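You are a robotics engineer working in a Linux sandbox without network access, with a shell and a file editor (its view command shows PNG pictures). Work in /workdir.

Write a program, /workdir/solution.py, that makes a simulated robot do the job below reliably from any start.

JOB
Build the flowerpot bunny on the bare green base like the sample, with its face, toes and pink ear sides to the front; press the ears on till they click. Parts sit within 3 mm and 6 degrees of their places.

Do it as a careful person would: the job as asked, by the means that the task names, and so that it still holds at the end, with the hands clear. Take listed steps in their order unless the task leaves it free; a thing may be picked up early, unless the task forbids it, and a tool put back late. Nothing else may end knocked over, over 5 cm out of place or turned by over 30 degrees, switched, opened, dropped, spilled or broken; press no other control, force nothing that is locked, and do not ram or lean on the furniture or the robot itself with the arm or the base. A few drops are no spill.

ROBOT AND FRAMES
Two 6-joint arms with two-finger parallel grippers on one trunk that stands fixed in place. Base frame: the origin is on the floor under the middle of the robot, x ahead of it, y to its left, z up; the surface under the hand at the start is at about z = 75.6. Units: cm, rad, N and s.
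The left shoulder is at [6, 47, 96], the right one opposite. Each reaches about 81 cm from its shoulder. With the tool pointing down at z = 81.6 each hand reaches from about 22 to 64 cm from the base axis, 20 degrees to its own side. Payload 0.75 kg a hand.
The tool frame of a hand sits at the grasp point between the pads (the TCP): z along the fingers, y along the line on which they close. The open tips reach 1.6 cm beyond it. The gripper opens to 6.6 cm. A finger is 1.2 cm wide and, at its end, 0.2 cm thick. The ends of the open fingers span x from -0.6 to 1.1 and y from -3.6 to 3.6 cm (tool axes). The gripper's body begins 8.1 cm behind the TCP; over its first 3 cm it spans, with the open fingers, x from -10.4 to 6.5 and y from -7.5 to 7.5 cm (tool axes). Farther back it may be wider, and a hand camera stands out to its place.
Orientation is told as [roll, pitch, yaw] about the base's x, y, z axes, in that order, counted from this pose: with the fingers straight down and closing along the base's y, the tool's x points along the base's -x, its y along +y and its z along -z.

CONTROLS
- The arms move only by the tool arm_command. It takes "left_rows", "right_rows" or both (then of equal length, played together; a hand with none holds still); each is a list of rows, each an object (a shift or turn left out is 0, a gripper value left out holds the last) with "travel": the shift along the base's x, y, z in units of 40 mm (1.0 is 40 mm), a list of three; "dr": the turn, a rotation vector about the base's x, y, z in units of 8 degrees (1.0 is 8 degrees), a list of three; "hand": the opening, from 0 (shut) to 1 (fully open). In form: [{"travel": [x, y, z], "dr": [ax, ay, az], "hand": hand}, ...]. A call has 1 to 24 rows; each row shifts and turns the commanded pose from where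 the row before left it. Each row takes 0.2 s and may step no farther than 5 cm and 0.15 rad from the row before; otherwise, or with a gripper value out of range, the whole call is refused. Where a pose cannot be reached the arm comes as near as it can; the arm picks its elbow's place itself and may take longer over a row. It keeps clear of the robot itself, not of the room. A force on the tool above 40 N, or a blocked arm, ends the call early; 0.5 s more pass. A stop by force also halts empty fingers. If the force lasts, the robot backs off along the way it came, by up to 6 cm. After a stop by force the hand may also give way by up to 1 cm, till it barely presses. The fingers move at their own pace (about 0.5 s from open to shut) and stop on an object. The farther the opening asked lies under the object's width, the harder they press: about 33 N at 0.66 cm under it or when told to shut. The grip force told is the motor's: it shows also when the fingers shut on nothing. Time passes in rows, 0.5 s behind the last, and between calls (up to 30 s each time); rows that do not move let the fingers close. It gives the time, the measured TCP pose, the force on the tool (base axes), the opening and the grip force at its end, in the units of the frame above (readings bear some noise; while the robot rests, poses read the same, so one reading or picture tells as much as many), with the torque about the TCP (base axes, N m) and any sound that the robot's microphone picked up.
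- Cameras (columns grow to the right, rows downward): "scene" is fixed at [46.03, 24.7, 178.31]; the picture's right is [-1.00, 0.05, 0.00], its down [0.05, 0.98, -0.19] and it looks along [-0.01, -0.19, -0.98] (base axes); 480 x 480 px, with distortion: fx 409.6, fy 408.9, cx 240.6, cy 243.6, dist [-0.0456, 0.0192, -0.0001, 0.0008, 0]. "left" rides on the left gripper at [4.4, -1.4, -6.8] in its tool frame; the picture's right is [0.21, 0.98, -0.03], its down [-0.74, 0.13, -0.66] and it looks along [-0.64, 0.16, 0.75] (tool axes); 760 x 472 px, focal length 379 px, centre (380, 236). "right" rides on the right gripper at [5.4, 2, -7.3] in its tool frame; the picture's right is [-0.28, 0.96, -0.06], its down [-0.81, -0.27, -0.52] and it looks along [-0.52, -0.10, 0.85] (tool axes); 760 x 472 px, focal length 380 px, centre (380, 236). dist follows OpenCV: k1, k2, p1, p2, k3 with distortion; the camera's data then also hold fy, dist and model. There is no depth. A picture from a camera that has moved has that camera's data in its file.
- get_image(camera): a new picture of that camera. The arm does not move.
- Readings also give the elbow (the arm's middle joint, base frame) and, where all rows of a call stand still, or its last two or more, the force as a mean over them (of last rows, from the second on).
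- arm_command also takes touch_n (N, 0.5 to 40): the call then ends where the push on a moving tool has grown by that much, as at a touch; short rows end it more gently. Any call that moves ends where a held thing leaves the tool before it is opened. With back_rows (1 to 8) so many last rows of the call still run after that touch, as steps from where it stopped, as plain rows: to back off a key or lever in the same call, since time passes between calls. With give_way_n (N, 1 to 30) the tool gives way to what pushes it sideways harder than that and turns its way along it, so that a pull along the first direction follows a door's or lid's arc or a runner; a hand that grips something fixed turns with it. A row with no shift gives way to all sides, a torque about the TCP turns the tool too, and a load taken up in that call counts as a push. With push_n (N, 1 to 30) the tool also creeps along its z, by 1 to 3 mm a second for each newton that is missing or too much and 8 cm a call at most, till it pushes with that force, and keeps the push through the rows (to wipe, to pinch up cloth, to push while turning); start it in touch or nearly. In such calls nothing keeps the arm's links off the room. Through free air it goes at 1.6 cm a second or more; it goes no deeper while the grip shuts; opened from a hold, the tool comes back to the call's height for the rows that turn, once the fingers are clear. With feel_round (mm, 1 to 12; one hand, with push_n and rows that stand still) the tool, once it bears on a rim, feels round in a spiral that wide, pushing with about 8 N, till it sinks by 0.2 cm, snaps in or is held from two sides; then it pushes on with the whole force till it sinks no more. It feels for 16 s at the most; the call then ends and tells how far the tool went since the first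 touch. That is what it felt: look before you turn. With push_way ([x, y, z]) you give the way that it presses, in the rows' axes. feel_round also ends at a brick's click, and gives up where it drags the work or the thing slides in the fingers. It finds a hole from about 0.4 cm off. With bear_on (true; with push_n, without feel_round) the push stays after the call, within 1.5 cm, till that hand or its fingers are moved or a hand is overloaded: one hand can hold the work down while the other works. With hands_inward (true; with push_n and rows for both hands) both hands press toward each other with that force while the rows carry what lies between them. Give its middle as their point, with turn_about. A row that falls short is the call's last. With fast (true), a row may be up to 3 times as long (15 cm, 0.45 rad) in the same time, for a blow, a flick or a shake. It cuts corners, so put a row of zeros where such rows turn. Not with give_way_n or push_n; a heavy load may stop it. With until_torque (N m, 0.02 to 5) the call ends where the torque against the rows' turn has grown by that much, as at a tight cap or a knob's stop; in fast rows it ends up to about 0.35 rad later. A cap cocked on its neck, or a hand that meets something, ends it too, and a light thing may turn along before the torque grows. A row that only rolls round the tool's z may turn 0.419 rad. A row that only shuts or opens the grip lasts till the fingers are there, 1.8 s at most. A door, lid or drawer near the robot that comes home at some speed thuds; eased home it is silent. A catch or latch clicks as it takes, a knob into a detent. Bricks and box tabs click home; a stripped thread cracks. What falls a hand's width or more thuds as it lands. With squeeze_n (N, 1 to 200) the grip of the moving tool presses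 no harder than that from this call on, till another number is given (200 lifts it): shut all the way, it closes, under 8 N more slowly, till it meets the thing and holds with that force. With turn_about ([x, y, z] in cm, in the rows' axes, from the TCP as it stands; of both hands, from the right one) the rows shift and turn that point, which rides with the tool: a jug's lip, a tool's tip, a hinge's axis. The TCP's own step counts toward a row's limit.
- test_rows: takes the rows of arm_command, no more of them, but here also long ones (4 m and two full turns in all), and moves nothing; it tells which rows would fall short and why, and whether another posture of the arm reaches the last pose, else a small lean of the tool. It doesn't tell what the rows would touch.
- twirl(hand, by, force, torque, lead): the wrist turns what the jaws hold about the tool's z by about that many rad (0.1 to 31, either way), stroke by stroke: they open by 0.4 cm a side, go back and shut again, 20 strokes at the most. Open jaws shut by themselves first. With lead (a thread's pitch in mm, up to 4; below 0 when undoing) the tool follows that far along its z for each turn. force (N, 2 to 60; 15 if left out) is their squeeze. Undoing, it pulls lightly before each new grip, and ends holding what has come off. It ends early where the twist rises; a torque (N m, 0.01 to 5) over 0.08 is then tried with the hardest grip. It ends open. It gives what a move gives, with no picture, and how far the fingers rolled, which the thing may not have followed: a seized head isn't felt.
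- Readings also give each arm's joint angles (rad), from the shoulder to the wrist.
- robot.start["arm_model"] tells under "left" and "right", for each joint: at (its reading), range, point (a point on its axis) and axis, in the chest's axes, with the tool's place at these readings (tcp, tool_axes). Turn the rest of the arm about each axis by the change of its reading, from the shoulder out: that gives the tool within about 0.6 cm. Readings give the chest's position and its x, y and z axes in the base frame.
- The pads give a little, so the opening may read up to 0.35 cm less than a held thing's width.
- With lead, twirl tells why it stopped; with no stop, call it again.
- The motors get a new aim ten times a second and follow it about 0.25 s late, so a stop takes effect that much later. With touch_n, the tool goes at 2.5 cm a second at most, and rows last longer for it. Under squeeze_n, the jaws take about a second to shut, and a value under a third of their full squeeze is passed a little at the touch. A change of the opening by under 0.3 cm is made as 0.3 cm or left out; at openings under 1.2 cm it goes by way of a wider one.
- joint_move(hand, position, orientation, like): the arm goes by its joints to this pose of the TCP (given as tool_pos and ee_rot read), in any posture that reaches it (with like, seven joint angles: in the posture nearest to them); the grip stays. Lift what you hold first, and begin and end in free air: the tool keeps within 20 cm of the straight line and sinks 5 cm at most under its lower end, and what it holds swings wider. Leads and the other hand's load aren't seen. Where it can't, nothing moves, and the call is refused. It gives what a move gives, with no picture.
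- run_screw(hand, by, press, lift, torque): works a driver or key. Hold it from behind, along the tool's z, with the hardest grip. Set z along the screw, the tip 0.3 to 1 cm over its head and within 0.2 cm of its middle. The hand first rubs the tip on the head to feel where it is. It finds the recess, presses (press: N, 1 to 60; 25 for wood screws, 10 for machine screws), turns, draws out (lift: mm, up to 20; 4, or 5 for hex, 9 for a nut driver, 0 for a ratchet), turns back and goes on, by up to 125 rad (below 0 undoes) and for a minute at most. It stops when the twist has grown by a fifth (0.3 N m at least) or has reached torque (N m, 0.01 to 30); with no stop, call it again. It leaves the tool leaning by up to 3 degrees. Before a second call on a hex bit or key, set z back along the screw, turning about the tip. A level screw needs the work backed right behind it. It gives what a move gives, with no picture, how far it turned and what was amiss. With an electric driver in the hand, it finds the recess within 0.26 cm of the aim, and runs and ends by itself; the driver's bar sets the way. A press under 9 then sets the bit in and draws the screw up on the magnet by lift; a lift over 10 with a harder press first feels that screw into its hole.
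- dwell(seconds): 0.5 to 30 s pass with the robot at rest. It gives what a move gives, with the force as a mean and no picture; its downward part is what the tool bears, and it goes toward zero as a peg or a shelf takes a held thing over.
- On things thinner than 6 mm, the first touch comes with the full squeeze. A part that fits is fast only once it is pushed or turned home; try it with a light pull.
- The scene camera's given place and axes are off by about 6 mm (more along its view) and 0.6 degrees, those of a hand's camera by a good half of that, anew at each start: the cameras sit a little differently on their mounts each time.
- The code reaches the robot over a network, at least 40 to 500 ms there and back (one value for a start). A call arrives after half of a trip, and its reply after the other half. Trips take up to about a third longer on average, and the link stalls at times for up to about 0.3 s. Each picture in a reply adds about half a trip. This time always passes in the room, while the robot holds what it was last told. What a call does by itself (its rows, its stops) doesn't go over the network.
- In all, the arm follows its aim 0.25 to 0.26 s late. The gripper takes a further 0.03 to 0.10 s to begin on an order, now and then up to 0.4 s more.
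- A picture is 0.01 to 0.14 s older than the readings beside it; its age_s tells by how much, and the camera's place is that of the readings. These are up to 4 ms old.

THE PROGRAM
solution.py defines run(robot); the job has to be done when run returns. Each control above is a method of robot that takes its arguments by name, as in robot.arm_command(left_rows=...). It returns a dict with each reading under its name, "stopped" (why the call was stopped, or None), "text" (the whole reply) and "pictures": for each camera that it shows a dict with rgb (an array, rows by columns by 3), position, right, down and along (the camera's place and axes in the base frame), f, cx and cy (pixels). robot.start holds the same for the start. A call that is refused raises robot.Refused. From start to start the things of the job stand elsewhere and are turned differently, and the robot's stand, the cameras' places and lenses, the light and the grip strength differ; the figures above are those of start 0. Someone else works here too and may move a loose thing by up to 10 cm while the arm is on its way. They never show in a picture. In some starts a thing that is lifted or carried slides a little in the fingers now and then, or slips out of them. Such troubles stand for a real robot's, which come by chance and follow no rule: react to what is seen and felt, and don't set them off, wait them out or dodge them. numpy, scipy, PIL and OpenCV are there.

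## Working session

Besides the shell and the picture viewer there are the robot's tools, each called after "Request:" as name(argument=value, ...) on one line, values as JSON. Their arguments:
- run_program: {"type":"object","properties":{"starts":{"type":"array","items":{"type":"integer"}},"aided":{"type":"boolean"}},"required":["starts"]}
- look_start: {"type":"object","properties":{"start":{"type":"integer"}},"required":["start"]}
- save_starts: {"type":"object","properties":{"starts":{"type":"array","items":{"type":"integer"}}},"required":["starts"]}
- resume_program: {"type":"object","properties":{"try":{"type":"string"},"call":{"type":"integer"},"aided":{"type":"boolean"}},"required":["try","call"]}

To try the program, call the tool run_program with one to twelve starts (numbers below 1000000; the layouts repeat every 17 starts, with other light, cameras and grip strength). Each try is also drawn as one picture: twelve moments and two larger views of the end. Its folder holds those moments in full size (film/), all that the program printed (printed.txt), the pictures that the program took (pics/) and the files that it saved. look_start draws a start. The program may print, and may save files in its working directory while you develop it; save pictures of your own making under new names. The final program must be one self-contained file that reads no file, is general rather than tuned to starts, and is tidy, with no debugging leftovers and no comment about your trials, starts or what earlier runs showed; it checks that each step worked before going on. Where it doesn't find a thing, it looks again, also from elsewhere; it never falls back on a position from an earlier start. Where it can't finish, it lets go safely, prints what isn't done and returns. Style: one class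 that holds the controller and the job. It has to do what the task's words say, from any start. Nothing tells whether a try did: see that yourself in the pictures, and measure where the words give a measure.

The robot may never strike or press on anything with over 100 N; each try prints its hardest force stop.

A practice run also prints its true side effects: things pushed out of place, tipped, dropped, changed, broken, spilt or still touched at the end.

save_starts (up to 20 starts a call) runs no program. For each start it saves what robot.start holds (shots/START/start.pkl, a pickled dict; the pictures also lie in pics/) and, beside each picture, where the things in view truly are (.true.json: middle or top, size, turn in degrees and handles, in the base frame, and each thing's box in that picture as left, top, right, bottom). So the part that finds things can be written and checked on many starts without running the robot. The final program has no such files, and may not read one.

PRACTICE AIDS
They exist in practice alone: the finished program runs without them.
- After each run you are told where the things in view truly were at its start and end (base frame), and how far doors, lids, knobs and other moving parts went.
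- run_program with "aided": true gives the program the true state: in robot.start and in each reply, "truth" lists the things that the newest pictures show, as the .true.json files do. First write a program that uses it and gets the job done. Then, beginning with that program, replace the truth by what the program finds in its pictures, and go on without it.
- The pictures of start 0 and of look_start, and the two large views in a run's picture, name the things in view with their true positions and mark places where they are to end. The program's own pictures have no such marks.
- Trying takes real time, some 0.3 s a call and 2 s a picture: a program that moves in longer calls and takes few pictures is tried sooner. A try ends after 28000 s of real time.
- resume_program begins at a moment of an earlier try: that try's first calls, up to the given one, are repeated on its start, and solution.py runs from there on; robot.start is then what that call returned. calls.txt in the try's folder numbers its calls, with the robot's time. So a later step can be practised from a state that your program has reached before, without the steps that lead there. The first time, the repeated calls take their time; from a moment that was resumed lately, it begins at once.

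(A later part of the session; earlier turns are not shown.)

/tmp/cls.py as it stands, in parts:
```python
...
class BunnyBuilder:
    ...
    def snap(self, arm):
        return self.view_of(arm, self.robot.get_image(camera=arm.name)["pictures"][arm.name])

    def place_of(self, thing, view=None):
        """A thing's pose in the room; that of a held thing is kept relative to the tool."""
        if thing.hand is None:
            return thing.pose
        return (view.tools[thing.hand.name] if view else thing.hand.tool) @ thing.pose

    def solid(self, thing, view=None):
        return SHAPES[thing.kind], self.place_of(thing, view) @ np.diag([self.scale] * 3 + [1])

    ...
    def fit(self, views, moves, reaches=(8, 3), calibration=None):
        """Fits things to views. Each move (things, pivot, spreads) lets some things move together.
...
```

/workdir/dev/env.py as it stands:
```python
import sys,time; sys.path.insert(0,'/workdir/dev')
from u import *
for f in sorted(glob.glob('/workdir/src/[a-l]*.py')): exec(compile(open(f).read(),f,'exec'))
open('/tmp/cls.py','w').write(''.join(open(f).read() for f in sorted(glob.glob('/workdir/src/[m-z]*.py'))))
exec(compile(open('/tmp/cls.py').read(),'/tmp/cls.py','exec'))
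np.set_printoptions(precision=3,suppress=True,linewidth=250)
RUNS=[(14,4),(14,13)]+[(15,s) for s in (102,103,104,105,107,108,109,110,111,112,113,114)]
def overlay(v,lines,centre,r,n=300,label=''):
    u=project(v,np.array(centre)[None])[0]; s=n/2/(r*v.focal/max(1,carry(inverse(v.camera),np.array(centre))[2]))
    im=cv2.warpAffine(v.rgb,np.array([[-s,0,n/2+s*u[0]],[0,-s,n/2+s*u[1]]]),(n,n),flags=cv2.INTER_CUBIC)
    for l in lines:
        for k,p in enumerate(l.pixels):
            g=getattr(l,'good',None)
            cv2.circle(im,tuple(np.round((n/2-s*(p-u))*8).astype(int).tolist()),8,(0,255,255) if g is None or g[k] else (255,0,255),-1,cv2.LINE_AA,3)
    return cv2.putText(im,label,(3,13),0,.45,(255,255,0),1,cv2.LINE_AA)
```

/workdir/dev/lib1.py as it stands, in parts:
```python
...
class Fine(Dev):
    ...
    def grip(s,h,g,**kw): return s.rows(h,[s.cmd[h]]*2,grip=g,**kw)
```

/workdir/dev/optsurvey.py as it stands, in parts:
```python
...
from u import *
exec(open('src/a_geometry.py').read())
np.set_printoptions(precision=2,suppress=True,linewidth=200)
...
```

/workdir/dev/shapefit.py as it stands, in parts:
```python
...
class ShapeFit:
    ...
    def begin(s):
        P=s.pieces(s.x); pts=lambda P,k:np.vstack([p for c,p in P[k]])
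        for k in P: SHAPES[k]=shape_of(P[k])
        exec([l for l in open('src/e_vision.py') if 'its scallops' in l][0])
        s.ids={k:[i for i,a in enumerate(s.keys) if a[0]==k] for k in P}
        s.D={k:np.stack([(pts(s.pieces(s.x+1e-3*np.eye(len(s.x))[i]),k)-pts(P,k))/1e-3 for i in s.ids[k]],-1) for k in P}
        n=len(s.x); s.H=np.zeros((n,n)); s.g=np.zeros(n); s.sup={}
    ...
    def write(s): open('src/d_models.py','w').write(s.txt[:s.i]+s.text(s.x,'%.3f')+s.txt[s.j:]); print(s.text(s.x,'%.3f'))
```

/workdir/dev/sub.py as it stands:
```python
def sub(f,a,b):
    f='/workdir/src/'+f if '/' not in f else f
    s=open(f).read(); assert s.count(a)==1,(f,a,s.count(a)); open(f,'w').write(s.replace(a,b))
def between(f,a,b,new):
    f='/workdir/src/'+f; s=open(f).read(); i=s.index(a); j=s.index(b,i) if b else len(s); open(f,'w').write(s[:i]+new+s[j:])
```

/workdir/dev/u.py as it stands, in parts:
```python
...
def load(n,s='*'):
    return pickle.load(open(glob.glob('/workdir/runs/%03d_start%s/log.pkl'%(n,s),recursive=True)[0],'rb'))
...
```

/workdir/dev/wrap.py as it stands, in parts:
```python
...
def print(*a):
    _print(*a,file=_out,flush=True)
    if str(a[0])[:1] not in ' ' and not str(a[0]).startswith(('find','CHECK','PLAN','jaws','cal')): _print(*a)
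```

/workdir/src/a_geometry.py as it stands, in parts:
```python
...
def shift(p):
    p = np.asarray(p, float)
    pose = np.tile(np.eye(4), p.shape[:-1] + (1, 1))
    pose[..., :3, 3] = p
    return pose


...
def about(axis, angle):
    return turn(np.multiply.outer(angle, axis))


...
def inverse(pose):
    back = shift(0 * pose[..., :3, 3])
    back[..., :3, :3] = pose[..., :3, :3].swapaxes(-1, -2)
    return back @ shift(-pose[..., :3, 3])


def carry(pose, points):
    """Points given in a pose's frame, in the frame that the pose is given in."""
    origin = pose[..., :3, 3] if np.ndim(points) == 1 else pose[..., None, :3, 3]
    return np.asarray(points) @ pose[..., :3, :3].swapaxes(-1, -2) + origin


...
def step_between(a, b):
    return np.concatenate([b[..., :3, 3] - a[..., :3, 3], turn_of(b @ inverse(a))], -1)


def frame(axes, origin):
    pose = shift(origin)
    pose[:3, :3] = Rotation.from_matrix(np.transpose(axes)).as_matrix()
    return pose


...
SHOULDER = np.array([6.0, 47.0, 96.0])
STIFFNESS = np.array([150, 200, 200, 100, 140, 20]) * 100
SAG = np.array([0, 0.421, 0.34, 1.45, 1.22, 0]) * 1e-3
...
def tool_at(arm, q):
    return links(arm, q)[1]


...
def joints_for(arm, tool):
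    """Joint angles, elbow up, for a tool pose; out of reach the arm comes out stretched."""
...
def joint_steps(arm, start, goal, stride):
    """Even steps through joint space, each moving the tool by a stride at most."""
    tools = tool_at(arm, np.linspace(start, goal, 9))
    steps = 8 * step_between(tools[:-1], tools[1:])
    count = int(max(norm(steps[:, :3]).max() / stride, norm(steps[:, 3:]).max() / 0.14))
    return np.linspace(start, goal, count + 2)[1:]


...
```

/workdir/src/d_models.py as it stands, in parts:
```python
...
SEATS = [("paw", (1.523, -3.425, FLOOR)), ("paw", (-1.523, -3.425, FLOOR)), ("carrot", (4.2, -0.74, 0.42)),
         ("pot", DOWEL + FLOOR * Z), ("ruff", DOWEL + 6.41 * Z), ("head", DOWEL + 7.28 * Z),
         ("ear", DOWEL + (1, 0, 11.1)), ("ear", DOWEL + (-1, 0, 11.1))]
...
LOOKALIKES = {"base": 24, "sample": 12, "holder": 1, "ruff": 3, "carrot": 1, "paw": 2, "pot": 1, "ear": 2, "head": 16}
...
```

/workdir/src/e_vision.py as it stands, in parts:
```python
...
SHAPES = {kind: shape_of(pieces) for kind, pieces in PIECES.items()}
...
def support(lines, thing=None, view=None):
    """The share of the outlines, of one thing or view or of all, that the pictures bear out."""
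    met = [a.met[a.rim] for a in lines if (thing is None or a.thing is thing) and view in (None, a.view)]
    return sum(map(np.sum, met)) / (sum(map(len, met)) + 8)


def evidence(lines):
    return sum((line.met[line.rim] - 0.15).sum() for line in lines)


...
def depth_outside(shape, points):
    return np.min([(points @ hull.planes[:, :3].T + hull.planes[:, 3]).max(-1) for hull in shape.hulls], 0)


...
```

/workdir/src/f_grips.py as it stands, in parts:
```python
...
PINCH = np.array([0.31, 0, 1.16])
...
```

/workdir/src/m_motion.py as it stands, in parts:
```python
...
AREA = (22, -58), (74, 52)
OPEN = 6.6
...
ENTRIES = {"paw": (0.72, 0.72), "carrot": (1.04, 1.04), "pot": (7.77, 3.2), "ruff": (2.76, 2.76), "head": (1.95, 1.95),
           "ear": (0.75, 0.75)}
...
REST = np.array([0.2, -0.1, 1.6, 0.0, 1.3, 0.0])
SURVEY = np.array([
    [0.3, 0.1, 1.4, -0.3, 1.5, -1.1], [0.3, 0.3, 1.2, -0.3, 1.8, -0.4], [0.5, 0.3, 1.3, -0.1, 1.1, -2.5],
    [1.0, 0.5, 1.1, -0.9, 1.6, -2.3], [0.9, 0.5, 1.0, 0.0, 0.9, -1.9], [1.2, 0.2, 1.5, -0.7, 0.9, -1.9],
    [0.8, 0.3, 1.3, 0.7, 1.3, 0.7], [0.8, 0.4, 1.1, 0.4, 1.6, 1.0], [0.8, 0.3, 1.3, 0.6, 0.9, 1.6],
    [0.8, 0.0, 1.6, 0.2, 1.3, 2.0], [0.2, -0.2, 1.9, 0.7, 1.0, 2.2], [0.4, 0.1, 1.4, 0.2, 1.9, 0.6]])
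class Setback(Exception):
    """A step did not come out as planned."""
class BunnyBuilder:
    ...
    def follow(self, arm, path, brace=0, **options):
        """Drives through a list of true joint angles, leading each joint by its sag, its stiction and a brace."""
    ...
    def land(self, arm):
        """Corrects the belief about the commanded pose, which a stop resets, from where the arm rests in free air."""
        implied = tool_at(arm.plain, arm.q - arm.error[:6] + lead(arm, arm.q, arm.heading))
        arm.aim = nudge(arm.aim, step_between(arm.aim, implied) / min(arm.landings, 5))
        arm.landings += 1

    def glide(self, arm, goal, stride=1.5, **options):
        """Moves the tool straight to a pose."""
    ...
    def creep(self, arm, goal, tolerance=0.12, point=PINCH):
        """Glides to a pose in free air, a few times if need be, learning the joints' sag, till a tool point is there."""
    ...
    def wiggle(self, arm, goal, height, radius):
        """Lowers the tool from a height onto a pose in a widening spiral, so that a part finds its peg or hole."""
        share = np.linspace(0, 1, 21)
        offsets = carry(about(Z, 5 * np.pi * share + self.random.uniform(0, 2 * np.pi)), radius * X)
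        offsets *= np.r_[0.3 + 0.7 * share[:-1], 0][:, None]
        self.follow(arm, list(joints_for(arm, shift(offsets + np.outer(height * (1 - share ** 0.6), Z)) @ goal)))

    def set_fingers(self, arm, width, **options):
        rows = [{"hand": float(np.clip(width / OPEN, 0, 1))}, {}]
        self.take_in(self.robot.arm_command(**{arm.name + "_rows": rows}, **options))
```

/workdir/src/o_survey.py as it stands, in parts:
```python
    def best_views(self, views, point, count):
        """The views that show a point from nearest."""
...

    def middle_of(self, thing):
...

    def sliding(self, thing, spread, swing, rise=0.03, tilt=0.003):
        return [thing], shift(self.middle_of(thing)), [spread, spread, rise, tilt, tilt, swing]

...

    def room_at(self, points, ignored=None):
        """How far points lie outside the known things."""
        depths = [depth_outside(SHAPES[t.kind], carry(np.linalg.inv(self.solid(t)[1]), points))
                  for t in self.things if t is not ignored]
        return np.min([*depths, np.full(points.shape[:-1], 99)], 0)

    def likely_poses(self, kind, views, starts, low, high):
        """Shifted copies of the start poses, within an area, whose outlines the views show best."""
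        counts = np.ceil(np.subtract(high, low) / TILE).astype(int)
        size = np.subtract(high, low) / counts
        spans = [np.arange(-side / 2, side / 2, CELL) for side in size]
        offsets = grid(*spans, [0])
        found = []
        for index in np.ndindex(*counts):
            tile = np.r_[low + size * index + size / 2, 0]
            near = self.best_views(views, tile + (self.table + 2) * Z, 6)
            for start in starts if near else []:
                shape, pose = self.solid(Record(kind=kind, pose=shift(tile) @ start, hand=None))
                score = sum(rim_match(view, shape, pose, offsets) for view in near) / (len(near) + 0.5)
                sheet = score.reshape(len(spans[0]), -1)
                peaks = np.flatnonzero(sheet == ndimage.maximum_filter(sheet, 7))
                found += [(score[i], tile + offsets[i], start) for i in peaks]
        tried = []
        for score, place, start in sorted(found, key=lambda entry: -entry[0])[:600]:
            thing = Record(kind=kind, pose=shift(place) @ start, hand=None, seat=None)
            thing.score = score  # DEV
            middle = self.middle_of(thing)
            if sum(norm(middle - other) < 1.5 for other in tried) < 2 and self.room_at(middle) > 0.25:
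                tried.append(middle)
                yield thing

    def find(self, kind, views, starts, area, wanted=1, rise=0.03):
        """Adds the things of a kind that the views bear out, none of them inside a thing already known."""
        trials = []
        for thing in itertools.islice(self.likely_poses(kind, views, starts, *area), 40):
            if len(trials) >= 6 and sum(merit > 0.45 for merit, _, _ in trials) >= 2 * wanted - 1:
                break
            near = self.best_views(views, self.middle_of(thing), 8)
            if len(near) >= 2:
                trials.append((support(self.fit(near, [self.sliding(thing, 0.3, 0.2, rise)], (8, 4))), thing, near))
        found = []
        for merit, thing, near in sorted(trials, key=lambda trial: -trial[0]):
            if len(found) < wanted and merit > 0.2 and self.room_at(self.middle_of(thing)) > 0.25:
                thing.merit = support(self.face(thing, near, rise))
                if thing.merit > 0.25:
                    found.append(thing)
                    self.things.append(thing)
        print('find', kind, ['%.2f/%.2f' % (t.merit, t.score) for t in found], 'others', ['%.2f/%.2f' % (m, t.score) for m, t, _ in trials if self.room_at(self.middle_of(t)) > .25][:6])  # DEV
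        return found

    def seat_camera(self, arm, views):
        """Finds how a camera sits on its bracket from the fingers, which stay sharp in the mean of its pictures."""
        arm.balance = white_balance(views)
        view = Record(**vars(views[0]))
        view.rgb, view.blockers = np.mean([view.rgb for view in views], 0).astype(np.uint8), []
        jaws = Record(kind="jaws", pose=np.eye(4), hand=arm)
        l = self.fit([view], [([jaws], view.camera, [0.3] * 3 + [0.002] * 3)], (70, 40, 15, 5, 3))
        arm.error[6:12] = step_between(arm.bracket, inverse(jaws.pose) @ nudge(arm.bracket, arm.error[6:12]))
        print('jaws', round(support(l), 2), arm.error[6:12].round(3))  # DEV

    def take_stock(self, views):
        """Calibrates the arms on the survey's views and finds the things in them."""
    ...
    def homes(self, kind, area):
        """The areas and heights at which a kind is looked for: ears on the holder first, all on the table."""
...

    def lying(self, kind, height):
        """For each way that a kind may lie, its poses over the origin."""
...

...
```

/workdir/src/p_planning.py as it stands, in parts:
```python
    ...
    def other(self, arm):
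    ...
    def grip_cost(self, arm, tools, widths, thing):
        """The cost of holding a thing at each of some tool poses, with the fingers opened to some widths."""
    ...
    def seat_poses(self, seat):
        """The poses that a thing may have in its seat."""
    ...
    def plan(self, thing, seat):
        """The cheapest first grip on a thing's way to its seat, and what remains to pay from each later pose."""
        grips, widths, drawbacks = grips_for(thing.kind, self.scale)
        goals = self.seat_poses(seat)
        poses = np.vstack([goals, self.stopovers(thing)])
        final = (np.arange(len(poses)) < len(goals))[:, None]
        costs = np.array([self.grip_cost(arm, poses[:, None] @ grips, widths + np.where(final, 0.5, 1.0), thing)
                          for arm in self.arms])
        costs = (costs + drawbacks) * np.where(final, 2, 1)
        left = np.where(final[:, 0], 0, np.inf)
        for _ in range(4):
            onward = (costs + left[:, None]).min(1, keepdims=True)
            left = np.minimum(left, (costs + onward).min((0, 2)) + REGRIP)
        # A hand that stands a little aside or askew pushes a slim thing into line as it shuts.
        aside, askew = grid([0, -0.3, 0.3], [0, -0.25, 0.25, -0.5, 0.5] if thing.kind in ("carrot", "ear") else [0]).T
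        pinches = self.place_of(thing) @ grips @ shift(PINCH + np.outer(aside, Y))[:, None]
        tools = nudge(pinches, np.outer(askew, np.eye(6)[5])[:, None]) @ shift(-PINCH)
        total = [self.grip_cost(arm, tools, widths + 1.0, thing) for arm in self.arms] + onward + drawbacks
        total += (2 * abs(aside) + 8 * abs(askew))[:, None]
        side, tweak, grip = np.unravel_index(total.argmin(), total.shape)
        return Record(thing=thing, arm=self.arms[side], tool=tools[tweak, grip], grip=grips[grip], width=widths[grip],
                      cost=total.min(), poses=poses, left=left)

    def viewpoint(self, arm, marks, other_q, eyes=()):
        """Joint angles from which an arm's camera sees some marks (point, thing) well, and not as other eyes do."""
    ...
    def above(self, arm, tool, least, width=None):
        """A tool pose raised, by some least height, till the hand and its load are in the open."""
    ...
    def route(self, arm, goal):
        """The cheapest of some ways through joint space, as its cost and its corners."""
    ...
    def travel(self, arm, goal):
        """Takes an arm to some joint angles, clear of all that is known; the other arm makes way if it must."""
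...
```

```bash
cd /workdir && cat > /tmp/a.py <<'EOF'
exec(open('dev/env.py').read()); exec(open('dev/sysid.py').read())
D=pickle.load(open(f'runs/019_start113/stiff.pkl','rb'))
for i,(sd,d,q,dq,J,F,M,T) in enumerate(D[:20]):
    if i%10==0: print(q)
    print('%-11s'%(d,),(dq*1e3).round().astype(int),np.round(F).astype(int),(-J.T@np.r_[np.array(F)/100,M]).round(1),(T-D[i//10*10][-1])[:3,3].round(2))
S=[(np.array([d[3] for d in D[i:i+10]]),np.array([-d[4].T@np.r_[np.array(d[5])/100,d[6]] for d in D[i:i+10]])) for i in range(0,len(D),10)]
for a,t in S: print([(round(np.polyfit(a[:,j],t[:,j],1)[0]),round(float(np.corrcoef(a[:,j],t[:,j])[0,1]),2)) for j in range(6)])
EOF
python3 /tmp/a.py
```

```text
[ 0.955  0.713  1.633 -0.729  0.617 -1.618]
(0, 0, 5)   [ 4 25  1  2 -4  1] [-6  8 10] [ 0.6  3.3 -1.   0.  -1.6  0. ] [0. 0. 0.]
(0, 0, 10)  [-4 11 24  4 -4  4] [ 3 -5  6] [-0.3  4.2  3.8  0.7  0.9 -0. ] [0.   0.01 0.  ]
(0, 0, 15)  [-4 25 27  9  1  7] [ 3 -4 10] [-0.3  6.5  5.   1.1  1.   0.1] [-0.    0.02  0.  ]
(0, 0, 20)  [-4 38 20 14  3  3] [-3  2 15] [-0.3  7.   2.7  0.7 -0.3  0.1] [-0.    0.01  0.  ]
(5, 0, 20)  [ 9 40 25 19  3 -3] [ 1  0 16] [ 0.4  8.7  4.9  1.1  0.2 -0. ] [-0.    0.02  0.  ]
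(-5, 0, 20) [-16  34  17   6   0  14] [-3  0 14] [-0.9  6.7  3.   0.6 -0.1  0.1] [ 0.01  0.   -0.01]
(0, 5, 20)  [ 7 33 26 16 -8  1] [ 1 -1 16] [0.2 8.4 4.7 1.1 0.1 0.1] [-0.    0.01 -0.  ]
(0, -5, 20) [-16  42  41  20   8  -2] [ 5 -9 15] [-1.1  9.8  8.1  1.3  1.8 -0.1] [-0.01  0.02 -0.  ]
(0, 0, 26)  [-4 53 26 23  5  8] [-2  1 22] [-0.1 10.9  5.2  1.2 -0.1  0.1] [-0.01  0.01 -0.  ]
(0, 0, 10)  [-3 12  7  4  2  1] [0 2 4] [ 0.7  2.   0.7  0.4 -0.3  0.1] [0.   0.02 0.  ]
[ 1.034  1.1    0.824 -0.173  0.734 -2.792]
(0, 0, 5)   [ 4 33  1 -1  3  5] [-2 -3 10] [0.2 5.8 2.6 0.2 0.1 0. ] [0. 0. 0.]
(0, 0, 10)  [ 3 48 14  6  7  3] [-3 -7 18] [ 1.  10.5  4.5  0.5  0.1  0. ] [ 0.    0.02 -0.01]
(0, 0, 15)  [-4 37 27  6 18 -3] [-2 -2 11] [-0.4  7.4  3.8  0.1  0.8 -0. ] [-0.02 -0.01 -0.  ]
(0, 0, 20)  [-4 84 26  7 21  5] [ -8 -13  27] [-0.  15.6  6.3  0.5  0.1  0.1] [ 0.    0.01 -0.03]
(5, 0, 20)  [14 86 33 13 21  5] [-1 -6 26] [ 1.8 16.6  8.4  0.9  1.4  0.1] [-0.01  0.03 -0.02]
(-5, 0, 20) [-22  51  17  -1  24   5] [ 2  9 14] [-2.2 11.   7.6 -0.1  2.8 -0. ] [ 0.   -0.02 -0.01]
(0, 5, 20)  [-9 90 28  5 31  0] [ 0  1 25] [-0.6 17.   9.7  0.5  2.4  0.1] [-0.02  0.01 -0.03]
(0, -5, 20) [ 8 80 22 10 14 -1] [ -7 -14  26] [ 1.2 14.4  5.5  0.6 -0.3 -0.1] [ 0.    0.02 -0.02]
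(0, 0, 26)  [ -4 104  38  11  27   3] [ 1  4 38] [-0.8 26.  15.1  0.8  4.   0.1] [ 0.01  0.04 -0.05]
(0, 0, 10)  [-4 49 13  2  8  0] [-1  2 17] [-1.2 11.2  6.4  0.1  1.6 -0.1] [ 0.01  0.01 -0.01]
[(61, 0.83), (198, 0.91), (228, 0.99), (44, 0.86), (80, 0.41), (12, 0.77)]
[(112, 0.93), (217, 0.94), (244, 0.73), (60, 0.88), (105, 0.69), (10, 0.53)]
[(57, 0.85), (180, 0.82), (197, 0.93), (33, 0.69), (-29, -0.06), (8, 0.65)]
[(84, 0.94), (140, 0.98), (107, 0.49), (41, 0.95), (140, 0.52), (20, 0.86)]
[(113, 0.81), (194, 0.95), (245, 0.94), (61, 0.97), (54, 0.29), (13, 0.76)]
[(133, 0.85), (190, 0.98), (241, 0.96), (58, 0.95), (168, 0.55), (4, 0.29)]
```

```bash
cd /workdir && cat > /tmp/e.py <<'EOF'
exec(open('/workdir/dev/sub.py').read())
sub('a_geometry.py','[150, 200, 200, 100, 140, 20]','[100, 200, 225, 55, 70, 11]')
f='o_survey.py'
between(f,'    def sliding(','    def room_at','''    def group(self, thing):
        """A thing and, if it is the base, the parts that sit on it."""
        return [thing] + [t for t in self.things if t.seat is not None and thing.kind == "base"]

    def put(self, thing, pose):
        change = pose @ inverse(thing.pose)
        for member in self.group(thing):
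            member.pose = frame((change @ member.pose)[:3, :3].T, carry(change, member.pose[:3, 3]))

    def sliding(self, thing, spread, swing, rise=0.03, tilt=0.003):
        return self.group(thing), shift(self.middle_of(thing)), [spread, spread, rise, tilt, tilt, swing]

    def face(self, thing, views, rise=0.03):
        """Tries the turns about its own axis that leave a thing's outline alike, and keeps the best."""
        count, first, trials = LOOKALIKES[thing.kind], thing.pose, []
        for angle in np.arange(count) * 2 * np.pi / count:
            self.put(thing, first @ about(Z, angle))
            lines = self.fit(views, [self.sliding(thing, 0.1, 0.15, rise)], (4, 3))
            trials.append((evidence(lines), thing.pose, lines))
        _, pose, lines = max(trials, key=lambda trial: trial[0])
        self.put(thing, pose)
        return lines

''')
sub(f,'hand=None, seat=None)','hand=None, seat=None, failures=0)')
sub(f,'''                thing.merit = support(self.face(thing, near, rise))
''','''                lines = self.face(thing, near, rise)
                thing.merit, thing.evidence = support(lines), evidence(lines)
''')
sub(f,'    def seat_camera','''    def seek(self, kind, views, area):
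        """The likeliest further thing of a kind within an area, whichever way it lies, or None."""
        options = []
        for zone, height in self.homes(kind, area):
            for rank, starts in enumerate(self.lying(kind, height)):
                if self.find(kind, views, starts, zone, rise=0.1):
                    options.append((self.things[-1].evidence * (0.8 if rank else 1), self.things.pop()))
        return max(options, key=lambda option: option[0], default=(0, None))[1]

    def review(self, views):
        """Checks every thing against new views, and looks for those that are gone, first near by."""
        lost = []
        for thing in self.things:
            near = self.best_views(views, self.middle_of(thing), 6)
            if thing.hand is None and len(near) >= 2:
                before = thing.pose
                lines = self.fit(near, [self.sliding(thing, 0.3, 0.1 * (thing.kind != "pot"), 0.1, 0.01)], (8, 4, 3))
                print('  review', thing.kind, '%.2f/%.2f' % (support(lines, thing), thing.merit), step_between(before, thing.pose).round(2))  # DEV
                if refuted(lines, thing, 0.6 * thing.merit if thing.seat is None else 0.2):
                    self.put(thing, before)
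                    lost.append(thing)
                    if thing.kind == "base":
                        self.recover_place(lost.pop(), views)
        self.things = [t for t in self.things if all(t is not thing for thing in lost)]
        for thing in lost:
            thing.seat = None
            self.recover_place(thing, views)
        for kind, _ in SEATS:
            if sum(t.kind == kind for t in self.things) < sum(k == kind for k, _ in SEATS):
                self.things += filter(None, [self.seek(kind, views, AREA)])

    def recover_place(self, thing, views):
        """Finds a thing again that has left its place; unless it is the base, it is forgotten if that fails."""
        group, centre = self.group(thing), self.middle_of(thing)[:2]
        self.things = [t for t in self.things if all(t is not member for member in group)]
        found = self.seek(thing.kind, views, (centre - 14, centre + 14))
        if not found or found.merit < 0.35:
            found = self.seek(thing.kind, views, AREA)
        if found or thing.kind == "base":
            self.things = sorted(self.things + group, key=lambda t: t.kind != "base")
        if found:
            self.put(thing, found.pose)
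            thing.merit = support(self.face(thing, self.best_views(views, self.middle_of(thing), 8)), thing)
            print('FOUND', thing.kind, thing.merit.round(2), self.middle_of(thing).round(1), thing.pose[:3, 2].round(2))  # DEV

    def seat_camera''')
sub('e_vision.py','def evidence(lines)','''def refuted(lines, thing, least):
    """Whether enough of a thing's outline is in sight to tell that the pictures do not bear it out."""
    return sum(a.rim.sum() for a in lines if a.thing is thing) > 40 and support(lines, thing) < least


def evidence(lines)''')
f='p_planning.py'
sub(f,'''        goals = self.seat_poses(seat)
''','''        drawbacks = drawbacks + self.random.uniform(0, 0.3 * thing.failures, len(grips))
        goals = self.seat_poses(seat)
''')
open('/workdir/src/r_job.py','w').write('''
    # ------------------------------------------------------------ handling the parts

    def seat_pose(self, seat):
        pose = self.things[0].pose @ shift(np.multiply(SEATS[seat][1], self.scale))
        for head in self.things:
            if SEATS[seat][0] == "ear" and head.kind == "head" and head.seat is not None:
                pose[:3, 3] = carry(head.pose, (SEATS[seat][1] - SEATS[head.seat][1]) * self.scale)
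        return pose

    def confirm(self, arm, thing, spread):
        """Sharpens the pose of a loose thing, which has to be about where it is thought to be."""
        view, before = self.snap(arm), thing.pose
        for doubt, reaches in ((1, (14, 5, 3)), (4, (40, 14, 5, 3))):
            self.put(thing, before)
            swing = 0.05 * doubt * (thing.kind != "pot")
            lines = self.fit([view], [self.sliding(thing, spread * doubt, swing, 0.07, 0.01)], reaches)
            self.show('confirm', lines, thing)  # DEV
            if not refuted(lines, thing, 0.3):
                return
        self.put(thing, before)
        raise Setback(f"the {thing.kind} is not where it was")

    def in_hand(self, arm, doubt):
        return [arm.load], arm.tool @ shift(PINCH), doubt * np.array([0.15, 0.06, 0.15, 0.03, 0.07, 0.03])

    def check_hold(self, arm):
        """Finds how a part sits in the fingers, in which it may have slid; returns the view that showed it."""
        thing, view, trials = arm.load, self.snap(arm), []
        before = thing.pose
        for doubt, reaches in ((1, (16, 6, 3)), (3, (45, 16, 6, 3))):
            thing.pose = before
            lines = self.fit([view], [self.in_hand(arm, doubt)], reaches)
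            trials.append((support(lines) - 0.03 * doubt, thing.pose, lines))
        _, thing.pose, lines = max(trials, key=lambda trial: trial[0])
        self.show('held', lines, thing)  # DEV
        return view

    def on_base(self, seat, doubt=1.0):
        """The moves that the base can make with all that is on it, and the play of each part in its seat."""
        work = self.group(self.things[0])
        whole = work, self.seat_pose(seat), doubt * np.array([0.2, 0.2, 0.1, 0.003, 0.003, 0.02])
        return [whole] + [self.sliding(t, 0.03, 0.04 * (t.kind != "pot"), 0.03, 0.01) for t in work[1:]]

    def pick(self, plan):
        arm, thing = plan.arm, plan.thing
        approach = inverse(thing.pose) @ plan.tool
        top = carry(self.solid(thing)[1], SHAPES[thing.kind].points)[:, 2].max()
        clear = top - carry(plan.tool, PINCH)[2] + 1.2
        self.travel(arm, joints_for(arm, self.above(arm, plan.tool, clear + 2)))
        self.confirm(arm, thing, 0.3)
        self.set_fingers(arm, plan.width + 1.0)
        self.creep(arm, shift(clear * Z) @ thing.pose @ approach, 0.15)
        self.confirm(arm, thing, 0.1)
        self.creep(arm, shift(0.5 * Z) @ thing.pose @ approach)
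        self.glide(arm, thing.pose @ approach)
        print('  at', (arm.tool - thing.pose @ approach)[:3, 3].round(2))  # DEV
        self.set_fingers(arm, 0, squeeze_n=40 if thing.kind == "ear" else 20)
        print('  width', arm.width, plan.width)  # DEV
        if abs(arm.width - plan.width) > 0.55:
            self.set_fingers(arm, max(arm.width, plan.width) + 1.0)
            raise Setback(f"the grip on the {thing.kind} missed")
        slip = carry(inverse(arm.tool) @ thing.pose @ approach, PINCH) - PINCH
        thing.pose, thing.hand, thing.width, arm.load = shift(slip * [1, 0, 1]) @ inverse(plan.grip), arm, arm.width, thing
        self.glide(arm, self.above(arm, arm.tool, 3))
        self.check_hold(arm)

    def release(self, arm):
        if arm.load:
            arm.load.pose, arm.load.hand, arm.load = self.place_of(arm.load), None, None
        self.set_fingers(arm, arm.width + 0.7)
        self.glide(arm, self.above(arm, arm.tool, 4, OPEN))
        self.land(arm)
        self.set_fingers(arm, OPEN)

    def put_down(self, arm, pose):
        thing = arm.load
        self.travel(arm, joints_for(arm, self.above(arm, pose @ inverse(thing.pose), 3)))
        self.check_hold(arm)
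        self.creep(arm, shift(0.7 * Z) @ pose @ inverse(thing.pose), 0.2)
        self.glide(arm, shift(-0.2 * Z) @ pose @ inverse(thing.pose), 0.4)
        print('  at', (self.place_of(thing) - pose)[:3, 3].round(2))  # DEV
        self.release(arm)
        thing.pose = pose
        self.confirm(arm, thing, 0.4)

    def watch(self, arm, seat, tool):
        """Brings the other arm's camera to where it will see a held part meet its peg, and checks the base."""
        thing, watcher = arm.load, self.other(arm)
        clear = ENTRIES[thing.kind][0] * self.scale
        peg = carry(self.seat_pose(seat), clear * Z)
        host = min(self.group(self.things[0]),
                   key=lambda t: depth_outside(SHAPES[t.kind], carry(inverse(t.pose), peg) / self.scale))
        tools = shift(np.outer([clear + 1.5, 0, clear + 5], Z)) @ tool
        marks = [(peg, host), (carry(tools[0] @ thing.pose, 0.5 * Z), thing)]
        self.travel(watcher, self.viewpoint(watcher, marks, joints_for(arm, tools), [(tools[0] @ arm.bracket)[:3, 3]]))
        self.confirm(watcher, self.things[0], 0.2)

    def insert(self, arm, seat, pose):
        thing, watcher = arm.load, self.other(arm)
        spin = inverse(self.seat_pose(seat)) @ pose
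        clear, entry = np.multiply(ENTRIES[thing.kind], self.scale)

        def over(height):
            return shift(height * Z) @ self.seat_pose(seat) @ spin @ inverse(thing.pose)

        def mouth():
            return carry(thing.pose, (clear - entry) * Z)

        def offset():
            return carry(arm.tool, mouth()) - carry(over(0), mouth())

        def sight(doubt):
            before = offset()  # DEV
            views = [self.check_hold(arm), self.snap(watcher)]
            lines = self.fit(views, [self.in_hand(arm, doubt), *self.on_base(seat, doubt)], (12, 5, 3, 3))
            self.show('sight', lines, thing)  # DEV
            print('  offset', before.round(2), offset().round(2))  # DEV
            for subject in (self.things[0], thing):
                if refuted(lines, subject, 0.2):
                    raise Setback(f"the {subject.kind} is not where it should be")

        self.watch(arm, seat, over(0))
        self.travel(arm, joints_for(arm, self.above(arm, over(clear), 3)))
        self.check_hold(arm)
        self.creep(arm, over(clear + 1.5), 0.2)
        sight(1.0)
        for radius in np.linspace(0.17, 0.3, 6):
            self.creep(arm, over(entry + 0.5), 0.15, mouth())
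            sight(0.7)
            self.creep(arm, over(entry + 0.3), 0.08, mouth())
            self.wiggle(arm, over(entry - 0.7), 0.8, radius)
            print('  down', (offset() - entry * Z).round(2), self.reply[arm.name + '_contact_force'])  # DEV
            if offset()[2] < entry - 0.4:
                break
            sight(0.5)  # DEV
            self.glide(arm, shift(0.8 * Z) @ arm.tool)
        else:
            raise Setback(f"the {thing.kind} does not go on")
        if thing.kind == "ear":
            sight(0.5)
            self.press(arm, over(0), mouth())
        else:
            self.wiggle(arm, over(-0.4), offset()[2] + 0.4, 0.08)
        print('  home', offset().round(2), self.reply[arm.name + '_contact_force'])  # DEV
        sight(0.5)  # DEV
        self.release(arm)
        thing.seat, thing.pose = seat, self.seat_pose(seat) @ spin
        lines = self.fit([self.snap(a) for a in (arm, watcher)], [self.sliding(thing, 0.1, 0.05, 0.2, 0.02), *self.on_base(seat)], (10, 4, 3))
        self.show('seated', lines, thing)  # DEV
        print('  SEATED', thing.kind, step_between(self.seat_pose(seat) @ spin, thing.pose).round(3))  # DEV

    def press(self, arm, tool, point):
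        """Presses a held part straight down, harder and harder, till it clicks."""
        q = joints_for(arm, shift(-0.2 * Z) @ tool)
        levers = np.diff(carry(tool_at(arm, q + 1e-5 * np.eye(7, 6, -1)), point)[:, 2]).cumsum() / 1e-5
        for force in (5, 10, 15, 20, 25, 30):
            self.follow(arm, [q, q], -force * levers / STIFFNESS)
            print('  PRESS', force, step_between(tool, arm.tool).round(3), self.reply[arm.name + '_contact_force'])  # DEV
            if "click" in str(self.reply.get("heard")):
                break
        self.follow(arm, [arm.q, arm.q])

    # ------------------------------------------------------------ the job

    def first_look(self):
        views = []
        for arm in self.arms:
            self.follow(arm, list(joint_steps(arm, arm.q, REST, 3.5)))
        for arm in self.arms:
            for q in [*SURVEY, REST]:
                self.follow(arm, [*joint_steps(arm, arm.q, q, 3.5), q])
                self.land(arm)
                views.append(self.snap(arm))
        self.take_stock(views)

    def look_again(self):
        """Backs the hands off and surveys the table anew with those that are free."""
        for arm in self.arms:
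            if arm.load and arm.width > max(0.3, arm.load.width - 0.8):
                self.glide(arm, self.above(arm, arm.tool, 2))
            elif arm.load or arm.width < OPEN - 0.3 or arm.tool[2, 3] < self.table + 20:
                self.release(arm)
        free, views = [arm for arm in self.arms if not arm.load], []
        for arm in free:
            self.travel(arm, REST)
        for arm in free:
            for q in [*SURVEY + self.random.normal(0, 0.03, SURVEY.shape), REST]:
                if self.route(arm, q)[0] < 10:
                    self.travel(arm, q)
                    views.append(self.snap(arm))
        self.review(views)

    def advance(self, seat):
        """Takes a part one leg of its way: into its seat, or to a bare spot for a better grip."""
        kind = SEATS[seat][0]
        loose = [arm.load for arm in self.arms if arm.load] or [t for t in self.things if t.kind == kind and t.seat is None]
        if not loose:
            raise Setback(f"no loose {kind} is in sight")
        plan = min((self.plan(thing, seat) for thing in loose), key=lambda plan: plan.cost)
        thing = plan.thing
        print('PLAN', seat, kind, plan.arm.name, round(plan.cost, 2))  # DEV
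        thing.failures += 1
        if not thing.hand:
            if plan.cost > 50:
                raise Setback(f"no grip gets the {kind} to its seat")
            self.pick(plan)
        final = plan.left == 0
        costs = self.grip_cost(thing.hand, plan.poses @ inverse(thing.pose), thing.width + np.where(final, 0.5, 1.0), thing)
        best = np.argmin(costs * np.where(final, 2, 1) + plan.left)
        if final[best]:
            self.insert(thing.hand, seat, plan.poses[best])
        else:
            self.put_down(thing.hand, plan.poses[best])
        thing.failures -= 1

    def empty_seats(self):
        return [seat for seat in range(len(SEATS)) if all(t.seat != seat for t in self.things)]

    def work(self):
        unsure, setbacks = False, 0
        for _ in range(60):
            self.checkpoint()  # DEV
            try:
                if not self.things:
                    self.first_look()
                elif unsure:
                    self.look_again()
                elif self.empty_seats():
                    self.advance(self.empty_seats()[0])
                else:
                    break
                unsure = False
            except Setback as setback:
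                print(f"Setback: {setback}")
                unsure, setbacks = True, setbacks + 1
                if setbacks > 2:
                    break
        for arm in self.arms:
            self.travel(arm, REST)


def run(robot):
    BunnyBuilder(robot).work()
''')
EOF
python3 /tmp/e.py; cat > /tmp/a.py <<'EOF'
exec(open('dev/env.py').read())
for s in (104,113):
    b,V=pickle.load(open(f'/tmp/stock_{s}.pkl','rb'))
    for t in b.things:
        if t.kind in (('base','pot','carrot') if s==104 else ('ear','paw')): print(t.kind,b.middle_of(t)); t.pose=shift([3,4,0])@t.pose
    t0=time.time(); b.review(V); print('T',time.time()-t0)
EOF
OMP_NUM_THREADS=1 python3 /tmp/a.py | cut -c1-90 | sed 's/others.*//'; python3 dev/mk.py
```

```text
base [47.016  1.474 77.117]
pot [44.606 22.181 78.903]
carrot [47.031 -9.981 77.071]
  review base 0.04/0.71 [ 0.18  0.08  0.01  0.   -0.01  0.08]
find base ['0.72/0.49'] 
FOUND base 0.72 [47.   1.5 77.2] [-0.  0.  1.]
  review sample 0.55/0.53 [ 0. -0.  0.  0. -0. -0.]
  review holder 0.73/0.66 [ 0.01 -0.02 -0.04 -0.   -0.   -0.  ]
  review head 0.82/0.79 [ 0.    0.   -0.02 -0.    0.01 -0.  ]
  review pot 0.05/0.51 [-0.28  0.38 -0.01 -0.   -0.   -0.  ]
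  review ruff 0.57/0.55 [-0.01 -0.01 -0.02 -0.   -0.01  0.  ]
  review carrot 0.15/0.79 [ 0.77 -0.29 -0.04 -0.   -0.    0.11]
  review paw 0.62/0.60 [ 0.   -0.02  0.03 -0.    0.01 -0.01]
  review paw 0.49/0.53 [ 0.01 -0.    0.03 -0.    0.    0.  ]
  review ear 0.59/0.62 [ 0.01 -0.01 -0.01 -0.   -0.    0.  ]
  review ear 0.51/0.51 [ 0.   -0.    0.   -0.    0.    0.02]
find pot ['0.51/0.50'] 
find pot [] 
find pot [] 
FOUND pot 0.52 [44.6 22.2 78.9] [0. 0. 1.]
find carrot ['0.79/0.42'] 
FOUND carrot 0.79 [ 47.  -10.   77.1] [0.12 0.99 0.09]
T 13.163536071777344
paw [38.334  3.186 75.821]
paw [55.983 19.269 75.821]
ear [ 46.057 -11.879  79.636]
ear [ 45.231 -14.949  79.569]
  review base 0.72/0.71 [-0.03 -0.    0.11 -0.    0.   -0.01]
  review sample 0.53/0.50 [-0.02 -0.02 -0.02 -0.    0.   -0.  ]
  review holder 0.67/0.62 [-0.01 -0.05 -0.01  0.   -0.   -0.  ]
  review head 0.66/0.66 [-0.02  0.02  0.05 -0.    0.01 -0.  ]
  review pot 0.54/0.54 [-0.05  0.02  0.08  0.   -0.01  0.  ]
  review ruff 0.67/0.62 [-0.01  0.    0.07 -0.   -0.   -0.  ]
  review carrot 0.72/0.73 [ 0.03 -0.01  0.04 -0.    0.   -0.  ]
  review paw 0.04/0.54 [ 0.06  0.18 -0.02 -0.    0.    0.02]
  review paw 0.05/0.64 [ 0.43 -0.27  0.01 -0.    0.   -0.01]
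  review ear 0.04/0.50 [ 0.33 -0.47  0.03  0.    0.   -0.06]
  review ear 0.05/0.49 [ 0.1   0.13 -0.02  0.    0.    0.1 ]
find paw ['0.66/0.21'] 
find paw ['0.77/0.58'] 
find paw ['0.33/0.34'] 
find paw ['0.33/0.34'] 
FOUND paw 0.65 [56.  19.3 75.9] [0. 0. 1.]
find paw [] 
find paw [] 
find paw ['0.34/0.34'] 
find paw ['0.35/0.32'] 
find paw ['0.55/0.51'] 
find paw ['0.77/0.64'] 
find paw ['0.28/0.36'] 
find paw ['0.35/0.32'] 
FOUND paw 0.55 [38.4  3.2 75.9] [ 0. -0.  1.]
find ear ['0.50/0.35'] 
find ear [] 
find ear [] 
find ear ['0.25/0.21'] 
find ear ['0.41/0.23'] 
find ear ['0.29/0.24'] 
find ear [] 
find ear [] 
find ear ['0.32/0.25'] 
find ear ['0.31/0.25'] 
FOUND ear 0.51 [ 46.1 -11.9  79.6] [-0.01 -0.    1.  ]
find ear ['0.49/0.31'] 
find ear ['0.26/0.21'] 
find ear [] 
find ear ['0.26/0.17'] 
find ear ['0.41/0.23'] 
find ear ['0.40/0.24'] 
find ear [] 
find ear [] 
find ear ['0.33/0.27'] 
find ear ['0.33/0.29'] 
FOUND ear 0.5 [ 45.2 -15.   79.6] [-0.  0.  1.]
T 77.93624544143677
```

Request:
run_program(starts=[104,105,110,113], aided=true)

```text
start 104: the program ran to its end; ended at 625 s after 391 calls; force stops 0; side effects: none; picture: runs/020_start104/film.png
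truly, at the start (base frame, cm): green plaster base middle [47.4, 1.7, 81.1], turned -108.0 degrees; wooden bunny paw middle [45.3, 14.2, 77.2], turned -131.0 degrees; wooden bunny paw middle [33.2, -6.7, 77.2], turned 171.0 degrees; flowered clay pot middle [44.9, 22.4, 79.0], turned 62.0 degrees; blue pleated ruff middle [37.8, 10.3, 76.9], turned -15.0 degrees; wooden bunny head middle [54.9, 17.2, 78.8], turned 139.0 degrees; wooden carrot ornament middle [47.4, -9.8, 77.1], turned 172.0 degrees; wooden bunny ear middle [41.9, -8.7, 80.8], turned -3.0 degrees; wooden bunny ear middle [38.8, -14.4, 80.8], turned 91.0 degrees; sample flowerpot bunny middle [42.4, -28.6, 86.0], turned -103.0 degrees; drying peg holder middle [39.4, -13.1, 77.6], turned -113.0 degrees; wooden gift tag middle [61.2, -1.3, 76.6], turned -45.0 degrees; ink pad middle [54.1, -13.1, 77.3], turned -103.0 degrees; rubber stamp middle [53.2, -27.5, 77.8], turned -92.0 degrees
truly, at the end (base frame, cm): green plaster base middle [47.7, 1.7, 81.1], turned -109.0 degrees; wooden bunny paw middle [44.9, 4.3, 78.7], turned -109.0 degrees; wooden bunny paw middle [43.9, 1.3, 78.7], turned -109.0 degrees; flowered clay pot middle [48.8, 1.3, 80.5], turned -50.0 degrees; blue pleated ruff middle [48.8, 1.3, 83.5], turned 104.0 degrees; wooden bunny head middle [48.8, 1.3, 86.2], turned -102.0 degrees; wooden carrot ornament middle [45.6, -2.1, 80.0], turned -64.0 degrees; wooden bunny ear middle [49.0, 2.3, 90.6], turned -108.0 degrees; wooden bunny ear middle [48.6, 0.3, 90.6], turned -106.0 degrees; sample flowerpot bunny middle [42.4, -28.6, 86.0], turned -103.0 degrees; rubber stamp middle [53.2, -27.5, 77.8], turned -92.0 degrees; wooden plaque middle [63.4, -31.5, 76.8], turned -140.0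 degrees; soap pump plunger middle [79.6, -30.6, 94.5], slid to -0.0 (shut 0.0, open 1.2); soap pump middle [80.4, -30.9, 85.3], turned -113.0 degrees; drying peg holder middle [39.3, -13.0, 77.6], turned -112.0 degrees; ink pad middle [54.1, -13.1, 77.3], turned -103.0 degrees
truly, parts that move: soap pump plunger slides from 0 (shut) to 12 (open) mm: -0 at the start, -0 to -0 on the way, -0 at the end; ink pad lid turns from 0 (shut) to 180 (open) degrees: 180 at the start, 180 to 180 on the way, 180 at the end
wall 786 cpu 82

start 105: the program ran to its end; ended at 746 s after 413 calls; force stops 0; side effects: pb head is still touched; pb ear1 is still touched; picture: runs/020_start105/film.png
truly, at the start (base frame, cm): green plaster base middle [46.1, -5.3, 81.4], turned -79.0 degrees; wooden bunny paw middle [41.8, -16.6, 77.3], turned 36.0 degrees; wooden bunny paw middle [58.1, 21.1, 77.3], turned -42.0 degrees; flowered clay pot middle [42.7, 13.3, 79.2], turned -62.0 degrees; blue pleated ruff middle [45.9, 23.8, 77.1], turned -148.0 degrees; wooden bunny head middle [52.7, 4.6, 79.0], turned -47.0 degrees; wooden carrot ornament middle [49.8, -17.0, 77.3], turned -88.0 degrees; wooden bunny ear middle [35.0, -8.6, 81.1], turned 45.0 degrees; wooden bunny ear middle [35.0, -16.9, 81.1], turned -64.0 degrees; drying peg holder middle [35.1, -14.3, 77.8], turned -97.0 degrees; sample flowerpot bunny middle [45.8, -36.5, 86.4], turned -94.0 degrees; wooden gift tag middle [60.8, -11.8, 76.8], turned -2.0 degrees; ink pad middle [60.4, -21.9, 77.4], turned -85.0 degrees; rubber stamp middle [56.3, -33.3, 77.8], turned -93.0 degrees; ink pad lid middle [67.6, -21.2, 76.9], turned to 180.0 degrees (shut 0.0, open 180.0); small paintbrush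 middle [69.2, -9.2, 77.0], turned -3.0 degrees
truly, at the end (base frame, cm): green plaster base middle [46.1, -5.2, 81.4], turned -77.0 degrees; wooden bunny paw middle [43.0, -7.5, 78.9], turned -77.0 degrees; wooden bunny paw middle [42.3, -4.5, 78.9], turned -78.0 degrees; flowered clay pot middle [47.2, -5.0, 80.8], turned -144.0 degrees; blue pleated ruff middle [47.2, -5.0, 83.8], turned 111.0 degrees; wooden bunny head middle [46.9, -39.0, 105.6], turned -168.0 degrees; wooden carrot ornament middle [46.3, -9.7, 80.3], turned -165.0 degrees; wooden bunny ear middle [35.0, -8.6, 81.1], turned 45.0 degrees; wooden bunny ear middle [47.3, -38.9, 110.2], turned -169.0 degrees; sample flowerpot bunny middle [45.8, -36.5, 86.4], turned -94.0 degrees; rubber stamp middle [56.3, -33.3, 77.8], turned -93.0 degrees; wooden plaque middle [65.0, -40.0, 77.0], turned -94.0 degrees; ink pad middle [60.4, -21.9, 77.4], turned -85.0 degrees; measuring cup middle [73.3, -34.6, 78.8], turned -97.0 degrees; drying peg holder middle [35.1, -14.3, 77.8], turned -97.0 degrees; ink pad lid middle [67.6, -21.2, 76.9], turned to 180.0 degrees (shut 0.0, open 180.0)
truly, parts that move: ink pad lid turns from 0 (shut) to 180 (open) degrees: 180 at the start, 180 to 180 on the way, 180 at the end; soap pump plunger slides from 0 (shut) to 12 (open) mm: -0 at the start, -0 to -0 on the way, -0 at the end
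Setback: the ear is not where it was
Setback: the ear is not where it should be
FOUND head 0.51 [42.6 -6.3 78.6] [ 0.94  0.24 -0.23]
Setback: the ear is not where it should be
wall 958 cpu 151

start 110: the program ran to its end; ended at 694 s after 410 calls; force stops 0; side effects: none; picture: runs/020_start110/film.png
truly, at the start (base frame, cm): green plaster base middle [46.2, 5.1, 80.9], turned -87.0 degrees; wooden bunny paw middle [32.0, 30.6, 76.9], turned -70.0 degrees; wooden bunny paw middle [44.4, -8.0, 76.9], turned -129.0 degrees; flowered clay pot middle [42.4, 15.1, 78.7], turned -13.0 degrees; blue pleated ruff middle [35.0, 2.1, 76.7], turned -52.0 degrees; wooden bunny head middle [35.0, 10.4, 78.5], turned 127.0 degrees; wooden carrot ornament middle [33.1, -8.8, 76.9], turned 13.0 degrees; wooden bunny ear middle [38.3, -9.5, 80.6], turned -16.0 degrees; wooden bunny ear middle [39.0, -13.9, 80.6], turned -123.0 degrees; drying peg holder middle [39.9, -13.2, 77.3], turned -82.0 degrees; wooden gift tag middle [57.8, 0.9, 76.4], turned -24.0 degrees; sample flowerpot bunny middle [49.4, -28.3, 85.7], turned -85.0 degrees; soap pump middle [64.7, 13.4, 77.7], turned 97.0 degrees
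truly, at the end (base frame, cm): green plaster base middle [46.3, 4.8, 80.9], turned -84.0 degrees; wooden bunny paw middle [43.0, 3.0, 78.5], turned -84.0 degrees; wooden bunny paw middle [42.7, 6.0, 78.5], turned -82.0 degrees; flowered clay pot middle [47.5, 4.9, 80.2], turned 30.0 degrees; blue pleated ruff middle [47.5, 4.9, 83.2], turned -21.0 degrees; wooden bunny head middle [47.4, 4.9, 85.9], turned -103.0 degrees; wooden carrot ornament middle [45.7, 0.6, 79.8], turned 97.0 degrees; wooden bunny ear middle [47.2, 3.9, 90.3], turned -83.0 degrees; wooden bunny ear middle [47.7, 5.9, 90.3], turned -84.0 degrees; sample flowerpot bunny middle [49.4, -28.3, 85.7], turned -85.0 degrees; rubber stamp middle [59.8, -23.4, 77.6], turned -119.0 degrees; drying peg holder middle [39.9, -13.2, 77.3], turned -82.0 degrees; wooden plaque middle [71.2, -28.2, 76.6], turned 98.0 degrees; wooden stir stick middle [73.1, 27.3, 76.4], turned 162.0 degrees
truly, parts that move: soap pump plunger slides from 0 (shut) to 12 (open) mm: -0 at the start, -0 to -0 on the way, -0 at the end; ink pad lid turns from 0 (shut) to 180 (open) degrees: 180 at the start, 180 to 180 on the way, 180 at the end
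wall 853 cpu 87

start 113: the program ran to its end; ended at 698 s after 429 calls; force stops 0; side effects: pb ear0 is still touched; picture: runs/020_start113/film.png
truly, at the start (base frame, cm): green plaster base middle [50.4, 2.0, 79.9], turned -87.0 degrees; wooden bunny paw middle [38.3, 3.5, 75.8], turned -25.0 degrees; wooden bunny paw middle [55.8, 19.7, 75.8], turned -173.0 degrees; flowered clay pot middle [56.3, 13.3, 77.6], turned -63.0 degrees; blue pleated ruff middle [45.8, 36.5, 75.5], turned 178.0 degrees; wooden bunny head middle [41.9, 20.5, 77.4], turned 87.0 degrees; wooden carrot ornament middle [57.3, -16.7, 75.8], turned -13.0 degrees; wooden bunny ear middle [46.2, -11.5, 79.6], turned -64.0 degrees; wooden bunny ear middle [45.3, -14.6, 79.6], turned -157.0 degrees; drying peg holder middle [44.5, -15.8, 76.2], turned -96.0 degrees; sample flowerpot bunny middle [53.8, -29.4, 84.9], turned -82.0 degrees
truly, at the end (base frame, cm): green plaster base middle [50.8, 2.2, 79.9], turned -86.0 degrees; wooden bunny paw middle [47.2, 3.5, 77.4], turned -86.0 degrees; wooden bunny paw middle [47.4, 0.4, 77.4], turned -86.0 degrees; flowered clay pot middle [52.0, 2.3, 79.2], turned -112.0 degrees; blue pleated ruff middle [52.0, 2.3, 82.3], turned 47.0 degrees; wooden bunny head middle [43.6, 39.6, 104.0], turned 168.0 degrees; wooden carrot ornament middle [50.3, -1.8, 78.7], turned 110.0 degrees; wooden bunny ear middle [44.7, 39.6, 108.5], turned -11.0 degrees; wooden bunny ear middle [46.5, 39.2, 107.6], turned -14.0 degrees; sample flowerpot bunny middle [53.8, -29.4, 84.9], turned -82.0 degrees; rubber stamp middle [63.7, -24.2, 76.4], turned -67.0 degrees; drying peg holder middle [44.5, -15.8, 76.2], turned -96.0 degrees
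truly, parts that move: soap pump plunger slides from 0 (shut) to 12 (open) mm: -0 at the start, -0 to -0 on the way, -0 at the end; ink pad lid turns from 0 (shut) to 180 (open) degrees: 180 at the start, 180 to 180 on the way, 180 at the end
Setback: the ear is not where it should be
FOUND head 0.29 [47.6  1.6 77.2] [ 0.18  0.65 -0.74]
FOUND ear 0.39 [ 45.6 -19.9  76.9] [-0.12 -0.99 -0.  ]
Setback: something is in the left hand's way
Setback: something is in the left hand's way
wall 1129 cpu 324
```

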